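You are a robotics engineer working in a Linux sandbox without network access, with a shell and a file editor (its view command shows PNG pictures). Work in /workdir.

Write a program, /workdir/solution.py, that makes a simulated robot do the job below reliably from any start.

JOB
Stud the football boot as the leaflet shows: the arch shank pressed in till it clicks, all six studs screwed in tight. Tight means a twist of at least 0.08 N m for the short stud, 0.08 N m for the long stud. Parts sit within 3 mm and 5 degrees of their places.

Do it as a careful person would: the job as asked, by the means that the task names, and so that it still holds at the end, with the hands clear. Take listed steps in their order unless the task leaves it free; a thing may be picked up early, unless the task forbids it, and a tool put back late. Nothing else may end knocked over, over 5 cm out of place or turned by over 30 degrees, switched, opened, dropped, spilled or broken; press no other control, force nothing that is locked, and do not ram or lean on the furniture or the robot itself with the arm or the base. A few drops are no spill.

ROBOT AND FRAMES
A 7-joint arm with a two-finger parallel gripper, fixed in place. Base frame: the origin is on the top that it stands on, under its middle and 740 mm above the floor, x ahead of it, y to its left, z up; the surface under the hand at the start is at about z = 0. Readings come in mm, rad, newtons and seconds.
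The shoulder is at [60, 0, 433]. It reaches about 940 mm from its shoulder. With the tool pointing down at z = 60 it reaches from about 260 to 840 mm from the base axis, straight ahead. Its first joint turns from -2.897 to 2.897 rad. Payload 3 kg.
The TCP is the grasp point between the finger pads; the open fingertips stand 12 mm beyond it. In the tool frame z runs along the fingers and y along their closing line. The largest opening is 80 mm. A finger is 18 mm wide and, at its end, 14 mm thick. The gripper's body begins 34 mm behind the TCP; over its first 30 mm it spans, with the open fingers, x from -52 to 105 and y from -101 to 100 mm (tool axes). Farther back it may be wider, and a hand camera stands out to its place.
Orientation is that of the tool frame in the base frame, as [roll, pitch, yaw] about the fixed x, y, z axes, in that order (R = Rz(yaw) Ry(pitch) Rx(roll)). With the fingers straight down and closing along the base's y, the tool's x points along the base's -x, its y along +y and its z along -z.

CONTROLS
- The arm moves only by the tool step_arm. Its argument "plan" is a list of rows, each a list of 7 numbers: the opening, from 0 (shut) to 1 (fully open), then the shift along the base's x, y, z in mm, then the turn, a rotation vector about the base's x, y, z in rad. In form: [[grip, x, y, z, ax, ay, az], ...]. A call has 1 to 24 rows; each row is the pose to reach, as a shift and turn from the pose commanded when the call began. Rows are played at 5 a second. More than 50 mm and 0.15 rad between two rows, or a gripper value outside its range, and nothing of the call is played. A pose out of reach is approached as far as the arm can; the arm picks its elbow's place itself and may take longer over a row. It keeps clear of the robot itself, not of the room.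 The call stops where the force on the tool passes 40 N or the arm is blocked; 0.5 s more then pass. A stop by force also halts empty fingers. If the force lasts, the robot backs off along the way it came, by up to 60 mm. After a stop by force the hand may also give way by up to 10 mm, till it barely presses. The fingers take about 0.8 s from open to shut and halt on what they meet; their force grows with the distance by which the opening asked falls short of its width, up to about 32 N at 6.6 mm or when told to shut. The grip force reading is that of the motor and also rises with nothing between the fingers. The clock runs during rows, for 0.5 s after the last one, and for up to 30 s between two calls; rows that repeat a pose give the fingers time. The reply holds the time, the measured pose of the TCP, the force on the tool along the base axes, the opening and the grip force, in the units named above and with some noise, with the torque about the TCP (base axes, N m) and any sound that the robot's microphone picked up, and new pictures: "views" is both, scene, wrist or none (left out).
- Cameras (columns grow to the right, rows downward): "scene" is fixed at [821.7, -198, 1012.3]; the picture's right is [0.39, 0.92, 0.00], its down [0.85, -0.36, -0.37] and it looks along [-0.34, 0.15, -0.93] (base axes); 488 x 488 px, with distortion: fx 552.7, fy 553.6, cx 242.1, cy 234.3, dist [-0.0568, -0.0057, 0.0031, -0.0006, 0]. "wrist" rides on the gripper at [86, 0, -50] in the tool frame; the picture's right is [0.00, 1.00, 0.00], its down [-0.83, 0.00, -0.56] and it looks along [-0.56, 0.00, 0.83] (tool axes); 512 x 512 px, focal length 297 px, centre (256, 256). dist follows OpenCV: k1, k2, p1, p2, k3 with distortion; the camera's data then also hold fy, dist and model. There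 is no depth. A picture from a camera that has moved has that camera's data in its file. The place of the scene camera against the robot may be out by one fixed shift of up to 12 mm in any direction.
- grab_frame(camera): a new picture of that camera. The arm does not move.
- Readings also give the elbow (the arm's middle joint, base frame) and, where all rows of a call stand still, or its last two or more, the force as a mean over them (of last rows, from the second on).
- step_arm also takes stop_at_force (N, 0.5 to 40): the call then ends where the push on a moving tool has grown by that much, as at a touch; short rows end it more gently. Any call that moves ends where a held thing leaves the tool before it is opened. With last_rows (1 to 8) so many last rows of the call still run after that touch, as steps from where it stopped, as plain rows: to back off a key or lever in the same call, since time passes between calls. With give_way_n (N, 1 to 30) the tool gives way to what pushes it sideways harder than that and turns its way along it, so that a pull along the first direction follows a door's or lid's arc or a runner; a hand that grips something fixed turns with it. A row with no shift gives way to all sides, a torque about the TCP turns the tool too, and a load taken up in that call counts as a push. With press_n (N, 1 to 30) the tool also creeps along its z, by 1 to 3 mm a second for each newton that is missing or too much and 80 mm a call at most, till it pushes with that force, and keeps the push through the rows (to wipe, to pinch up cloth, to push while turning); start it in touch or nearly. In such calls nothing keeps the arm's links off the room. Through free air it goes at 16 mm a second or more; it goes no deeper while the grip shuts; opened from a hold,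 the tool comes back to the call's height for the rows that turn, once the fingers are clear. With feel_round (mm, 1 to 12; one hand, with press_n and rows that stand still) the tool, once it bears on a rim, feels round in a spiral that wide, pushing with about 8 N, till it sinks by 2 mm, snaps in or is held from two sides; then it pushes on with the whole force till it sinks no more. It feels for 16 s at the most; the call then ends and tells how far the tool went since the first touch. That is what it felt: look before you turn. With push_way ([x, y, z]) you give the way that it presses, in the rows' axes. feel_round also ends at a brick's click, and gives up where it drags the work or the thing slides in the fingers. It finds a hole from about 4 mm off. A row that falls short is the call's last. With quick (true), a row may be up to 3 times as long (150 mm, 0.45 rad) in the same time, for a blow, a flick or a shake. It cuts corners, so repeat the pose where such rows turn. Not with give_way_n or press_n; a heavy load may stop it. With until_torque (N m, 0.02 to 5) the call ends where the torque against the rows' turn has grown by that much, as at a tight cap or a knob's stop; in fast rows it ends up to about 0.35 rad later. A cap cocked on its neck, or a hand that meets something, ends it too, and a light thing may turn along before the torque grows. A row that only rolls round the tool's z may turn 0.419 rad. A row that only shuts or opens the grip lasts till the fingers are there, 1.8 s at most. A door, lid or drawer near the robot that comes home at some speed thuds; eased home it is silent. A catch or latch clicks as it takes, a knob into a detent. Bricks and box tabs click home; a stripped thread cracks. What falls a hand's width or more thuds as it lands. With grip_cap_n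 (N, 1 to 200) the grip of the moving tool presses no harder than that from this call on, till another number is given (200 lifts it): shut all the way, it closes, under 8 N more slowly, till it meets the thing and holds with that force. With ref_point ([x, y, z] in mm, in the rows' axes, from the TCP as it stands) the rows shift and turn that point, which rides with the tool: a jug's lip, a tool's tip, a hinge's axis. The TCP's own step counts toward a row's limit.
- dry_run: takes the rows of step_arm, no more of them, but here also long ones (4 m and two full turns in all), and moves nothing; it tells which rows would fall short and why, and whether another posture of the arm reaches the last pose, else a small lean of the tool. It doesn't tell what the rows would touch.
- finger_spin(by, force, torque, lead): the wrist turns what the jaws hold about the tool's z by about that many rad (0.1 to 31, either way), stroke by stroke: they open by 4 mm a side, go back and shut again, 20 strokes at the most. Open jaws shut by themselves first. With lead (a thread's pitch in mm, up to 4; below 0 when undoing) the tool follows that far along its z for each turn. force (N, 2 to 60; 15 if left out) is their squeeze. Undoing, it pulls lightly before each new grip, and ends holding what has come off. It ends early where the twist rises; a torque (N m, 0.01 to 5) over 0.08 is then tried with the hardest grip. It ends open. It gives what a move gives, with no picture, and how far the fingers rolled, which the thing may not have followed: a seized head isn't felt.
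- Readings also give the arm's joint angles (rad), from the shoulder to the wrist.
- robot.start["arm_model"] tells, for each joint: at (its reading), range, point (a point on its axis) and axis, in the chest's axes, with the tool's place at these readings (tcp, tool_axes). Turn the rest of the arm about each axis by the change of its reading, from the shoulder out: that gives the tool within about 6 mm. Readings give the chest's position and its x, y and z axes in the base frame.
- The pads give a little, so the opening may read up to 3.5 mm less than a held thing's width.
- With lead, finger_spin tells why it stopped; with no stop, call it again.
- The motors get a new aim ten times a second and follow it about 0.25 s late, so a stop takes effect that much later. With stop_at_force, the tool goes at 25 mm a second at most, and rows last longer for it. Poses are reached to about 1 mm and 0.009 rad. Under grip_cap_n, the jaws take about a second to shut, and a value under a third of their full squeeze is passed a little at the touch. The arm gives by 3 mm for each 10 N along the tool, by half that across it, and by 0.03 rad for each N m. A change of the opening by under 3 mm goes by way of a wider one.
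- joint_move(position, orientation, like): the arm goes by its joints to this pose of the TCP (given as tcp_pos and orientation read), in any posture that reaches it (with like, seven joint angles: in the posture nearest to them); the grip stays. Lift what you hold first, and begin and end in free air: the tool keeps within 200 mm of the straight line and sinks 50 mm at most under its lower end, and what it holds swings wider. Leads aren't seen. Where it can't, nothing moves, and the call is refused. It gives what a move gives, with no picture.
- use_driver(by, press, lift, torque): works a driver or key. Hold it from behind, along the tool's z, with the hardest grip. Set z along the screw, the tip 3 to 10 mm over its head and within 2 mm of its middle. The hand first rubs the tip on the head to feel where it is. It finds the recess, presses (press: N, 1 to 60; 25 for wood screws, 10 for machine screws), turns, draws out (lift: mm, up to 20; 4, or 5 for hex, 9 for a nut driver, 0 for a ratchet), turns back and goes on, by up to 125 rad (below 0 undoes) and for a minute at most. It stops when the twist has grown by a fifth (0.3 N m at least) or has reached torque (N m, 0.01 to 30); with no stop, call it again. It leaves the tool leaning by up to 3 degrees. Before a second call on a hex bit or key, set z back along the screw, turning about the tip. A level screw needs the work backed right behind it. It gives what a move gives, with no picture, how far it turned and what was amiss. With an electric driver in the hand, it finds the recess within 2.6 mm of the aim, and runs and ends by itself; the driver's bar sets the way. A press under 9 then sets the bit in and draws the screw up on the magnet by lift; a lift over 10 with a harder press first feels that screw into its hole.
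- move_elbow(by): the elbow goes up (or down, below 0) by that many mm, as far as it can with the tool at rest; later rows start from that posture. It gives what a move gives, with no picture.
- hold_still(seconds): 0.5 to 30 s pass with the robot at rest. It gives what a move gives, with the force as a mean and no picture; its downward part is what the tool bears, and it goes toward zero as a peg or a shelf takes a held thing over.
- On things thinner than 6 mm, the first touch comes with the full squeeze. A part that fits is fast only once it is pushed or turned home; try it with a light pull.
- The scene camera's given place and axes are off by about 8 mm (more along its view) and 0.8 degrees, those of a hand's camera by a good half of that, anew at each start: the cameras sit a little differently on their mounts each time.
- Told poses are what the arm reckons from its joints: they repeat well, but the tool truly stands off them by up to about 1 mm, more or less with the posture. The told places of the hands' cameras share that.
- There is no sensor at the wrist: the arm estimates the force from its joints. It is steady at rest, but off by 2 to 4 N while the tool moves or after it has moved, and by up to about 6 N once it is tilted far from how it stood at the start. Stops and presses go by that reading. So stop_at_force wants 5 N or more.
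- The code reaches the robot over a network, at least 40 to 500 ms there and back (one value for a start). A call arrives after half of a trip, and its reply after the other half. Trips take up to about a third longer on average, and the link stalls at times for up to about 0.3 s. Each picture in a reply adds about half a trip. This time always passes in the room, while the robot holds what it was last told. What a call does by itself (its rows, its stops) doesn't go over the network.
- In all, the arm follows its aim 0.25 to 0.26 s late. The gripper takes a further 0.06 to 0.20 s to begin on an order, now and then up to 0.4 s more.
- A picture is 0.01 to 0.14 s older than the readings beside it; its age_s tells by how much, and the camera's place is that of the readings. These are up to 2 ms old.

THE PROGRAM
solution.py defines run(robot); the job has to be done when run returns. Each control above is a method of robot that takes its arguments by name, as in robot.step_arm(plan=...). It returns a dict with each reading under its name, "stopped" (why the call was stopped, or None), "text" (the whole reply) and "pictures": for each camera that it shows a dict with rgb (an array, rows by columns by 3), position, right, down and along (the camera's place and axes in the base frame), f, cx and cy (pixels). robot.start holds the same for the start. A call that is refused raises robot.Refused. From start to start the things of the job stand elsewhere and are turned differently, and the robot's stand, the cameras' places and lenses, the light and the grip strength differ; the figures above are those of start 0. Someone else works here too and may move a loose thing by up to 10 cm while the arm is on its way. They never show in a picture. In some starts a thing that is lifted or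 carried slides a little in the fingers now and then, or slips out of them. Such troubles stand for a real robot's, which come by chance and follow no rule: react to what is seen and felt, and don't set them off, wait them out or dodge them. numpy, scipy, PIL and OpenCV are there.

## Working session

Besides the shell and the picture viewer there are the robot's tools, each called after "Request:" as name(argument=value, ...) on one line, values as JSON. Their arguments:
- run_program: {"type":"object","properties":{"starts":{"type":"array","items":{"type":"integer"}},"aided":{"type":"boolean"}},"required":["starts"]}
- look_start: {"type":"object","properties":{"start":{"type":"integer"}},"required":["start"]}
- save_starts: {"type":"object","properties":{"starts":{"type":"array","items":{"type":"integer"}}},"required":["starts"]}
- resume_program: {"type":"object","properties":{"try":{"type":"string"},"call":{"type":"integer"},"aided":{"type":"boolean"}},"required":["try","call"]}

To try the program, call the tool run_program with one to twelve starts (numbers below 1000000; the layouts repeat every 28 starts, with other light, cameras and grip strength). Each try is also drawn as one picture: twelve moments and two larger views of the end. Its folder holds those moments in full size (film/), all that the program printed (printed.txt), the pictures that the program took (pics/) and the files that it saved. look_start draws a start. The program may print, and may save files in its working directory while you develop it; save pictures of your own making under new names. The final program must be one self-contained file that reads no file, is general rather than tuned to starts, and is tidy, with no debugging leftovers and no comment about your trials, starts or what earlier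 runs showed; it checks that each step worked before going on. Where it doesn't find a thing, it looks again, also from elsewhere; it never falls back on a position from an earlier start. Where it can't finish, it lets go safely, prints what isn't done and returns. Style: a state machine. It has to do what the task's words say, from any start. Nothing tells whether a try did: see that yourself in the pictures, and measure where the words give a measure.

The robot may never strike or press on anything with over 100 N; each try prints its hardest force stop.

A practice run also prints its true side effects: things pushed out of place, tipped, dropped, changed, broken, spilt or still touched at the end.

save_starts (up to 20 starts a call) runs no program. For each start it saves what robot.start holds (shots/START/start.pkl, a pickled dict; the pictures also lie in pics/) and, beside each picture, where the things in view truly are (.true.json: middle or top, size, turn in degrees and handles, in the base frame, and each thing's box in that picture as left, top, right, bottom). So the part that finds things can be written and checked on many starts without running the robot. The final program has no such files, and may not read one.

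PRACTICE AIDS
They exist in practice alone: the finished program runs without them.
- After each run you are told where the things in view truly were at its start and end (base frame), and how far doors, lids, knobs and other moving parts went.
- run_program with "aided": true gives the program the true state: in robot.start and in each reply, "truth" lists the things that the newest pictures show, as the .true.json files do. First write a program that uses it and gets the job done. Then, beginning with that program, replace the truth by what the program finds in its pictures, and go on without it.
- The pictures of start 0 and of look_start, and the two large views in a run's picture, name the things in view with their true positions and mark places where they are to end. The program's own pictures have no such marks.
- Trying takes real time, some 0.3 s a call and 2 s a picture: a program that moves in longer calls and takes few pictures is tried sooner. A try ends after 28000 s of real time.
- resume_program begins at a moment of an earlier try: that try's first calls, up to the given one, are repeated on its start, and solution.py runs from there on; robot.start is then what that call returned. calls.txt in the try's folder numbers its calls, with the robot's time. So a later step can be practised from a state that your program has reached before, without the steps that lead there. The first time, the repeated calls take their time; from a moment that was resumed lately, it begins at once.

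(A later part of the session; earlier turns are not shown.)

View /workdir/tmp/ends036.png

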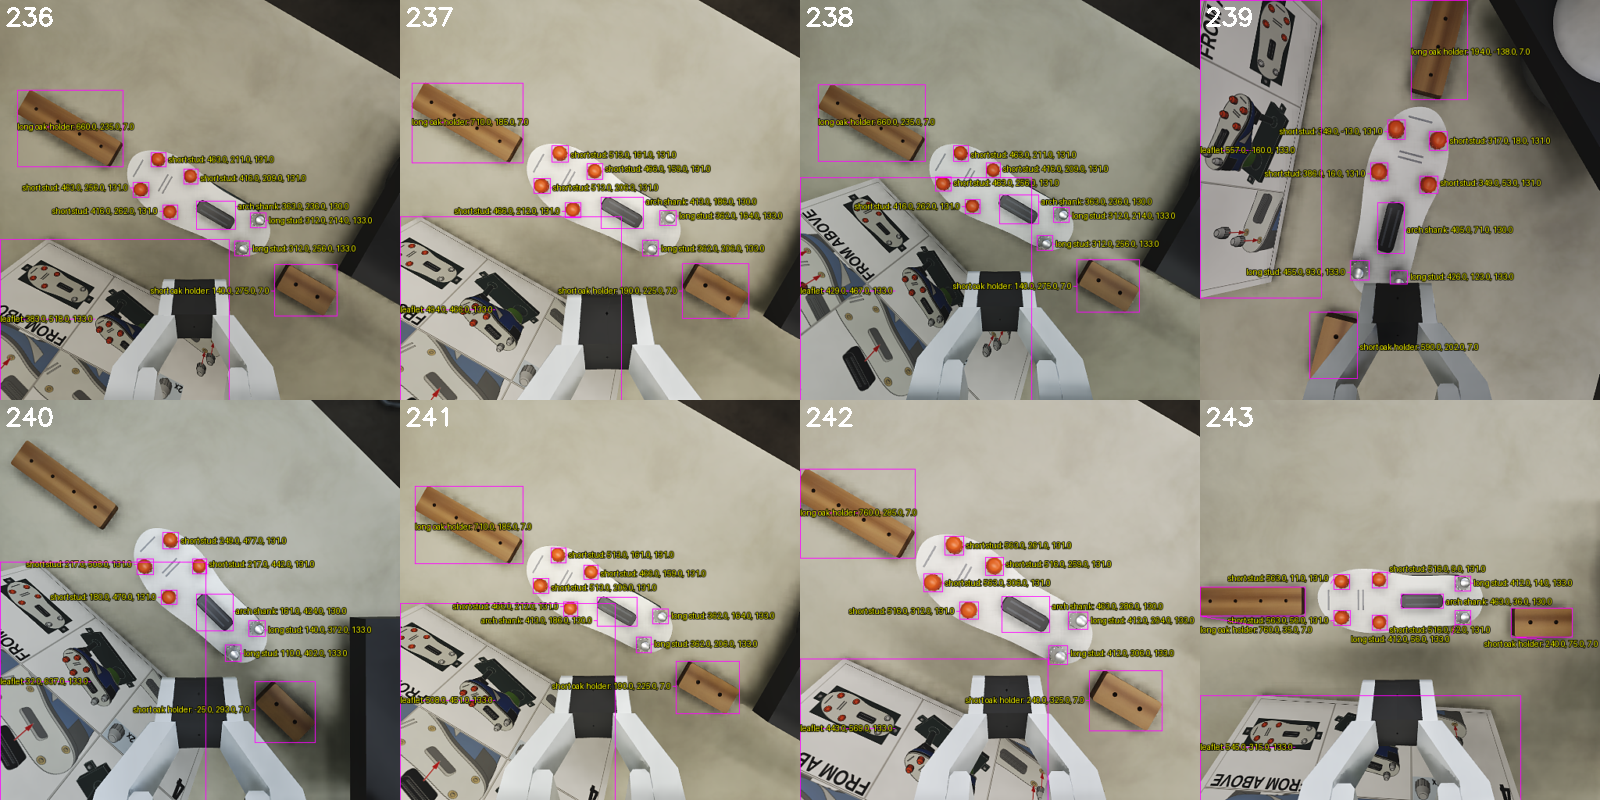

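View /workdir/tmp/ends037.png

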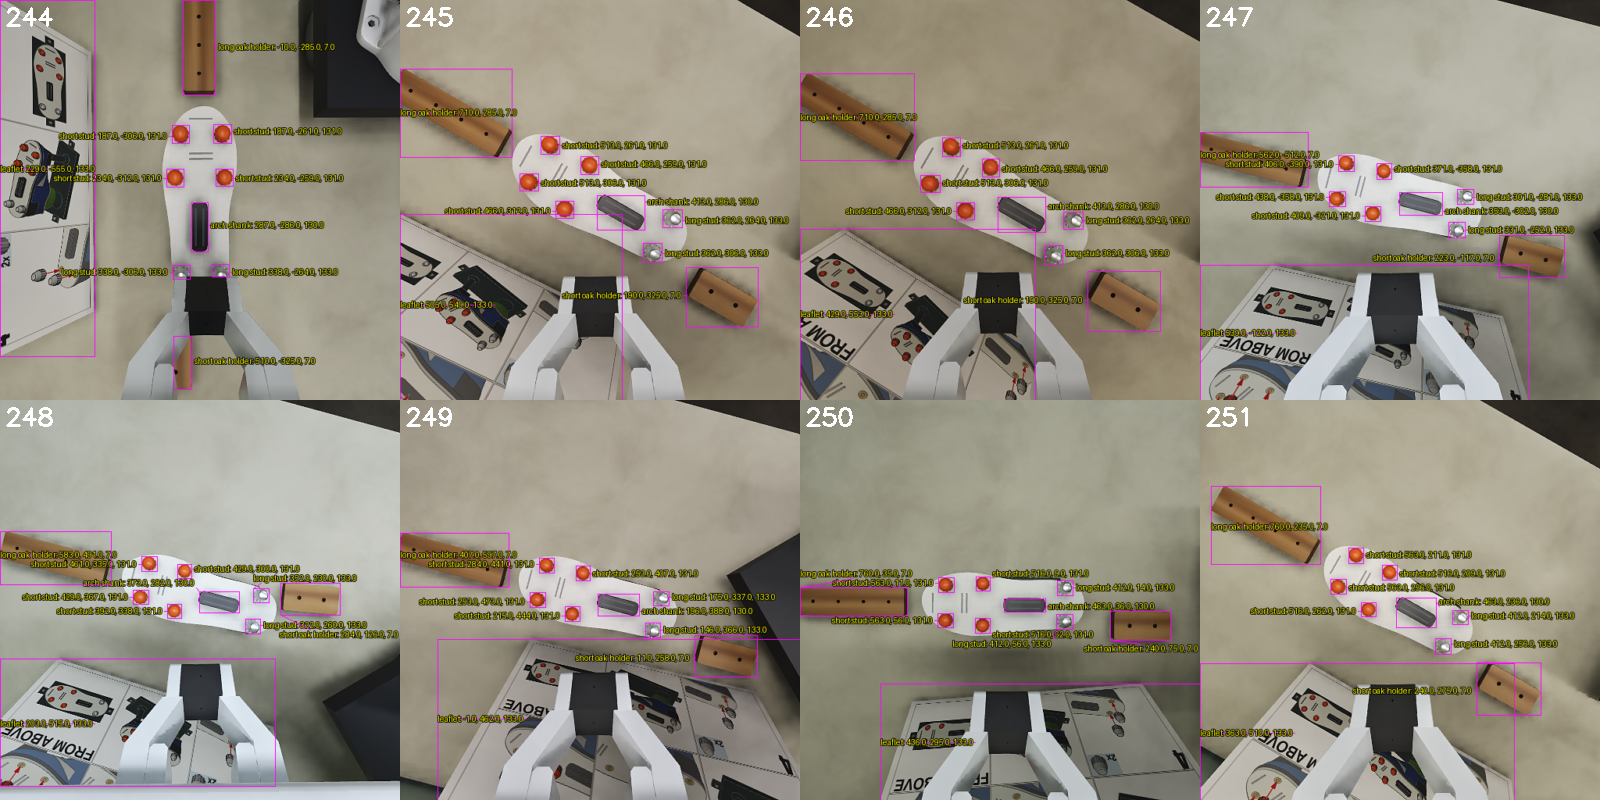

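```bash
cd /workdir && cat t41.py && ls -d */ && ls tries 2>/dev/null | tail -40
```

```text
import cv2,glob,numpy as np,sys
ims=[]
for f in sorted(glob.glob('/workdir/runs/%s_start*/film.png'%sys.argv[1])):
    im=cv2.imread(f); h,w=im.shape[:2]; c=im[600:1000,760:1160].copy(); cv2.putText(c,f.split('start')[1].split('/')[0],(5,25),0,0.8,(255,255,255),2); ims.append(c)
while len(ims)%4: ims.append(ims[0]*0)
cv2.imwrite('/workdir/tmp/ends.png',np.vstack([np.hstack(ims[i:i+4]) for i in range(0,len(ims),4)]))
__pycache__/
pics/
runs/
shots/
src/
start0/
tmp/
```

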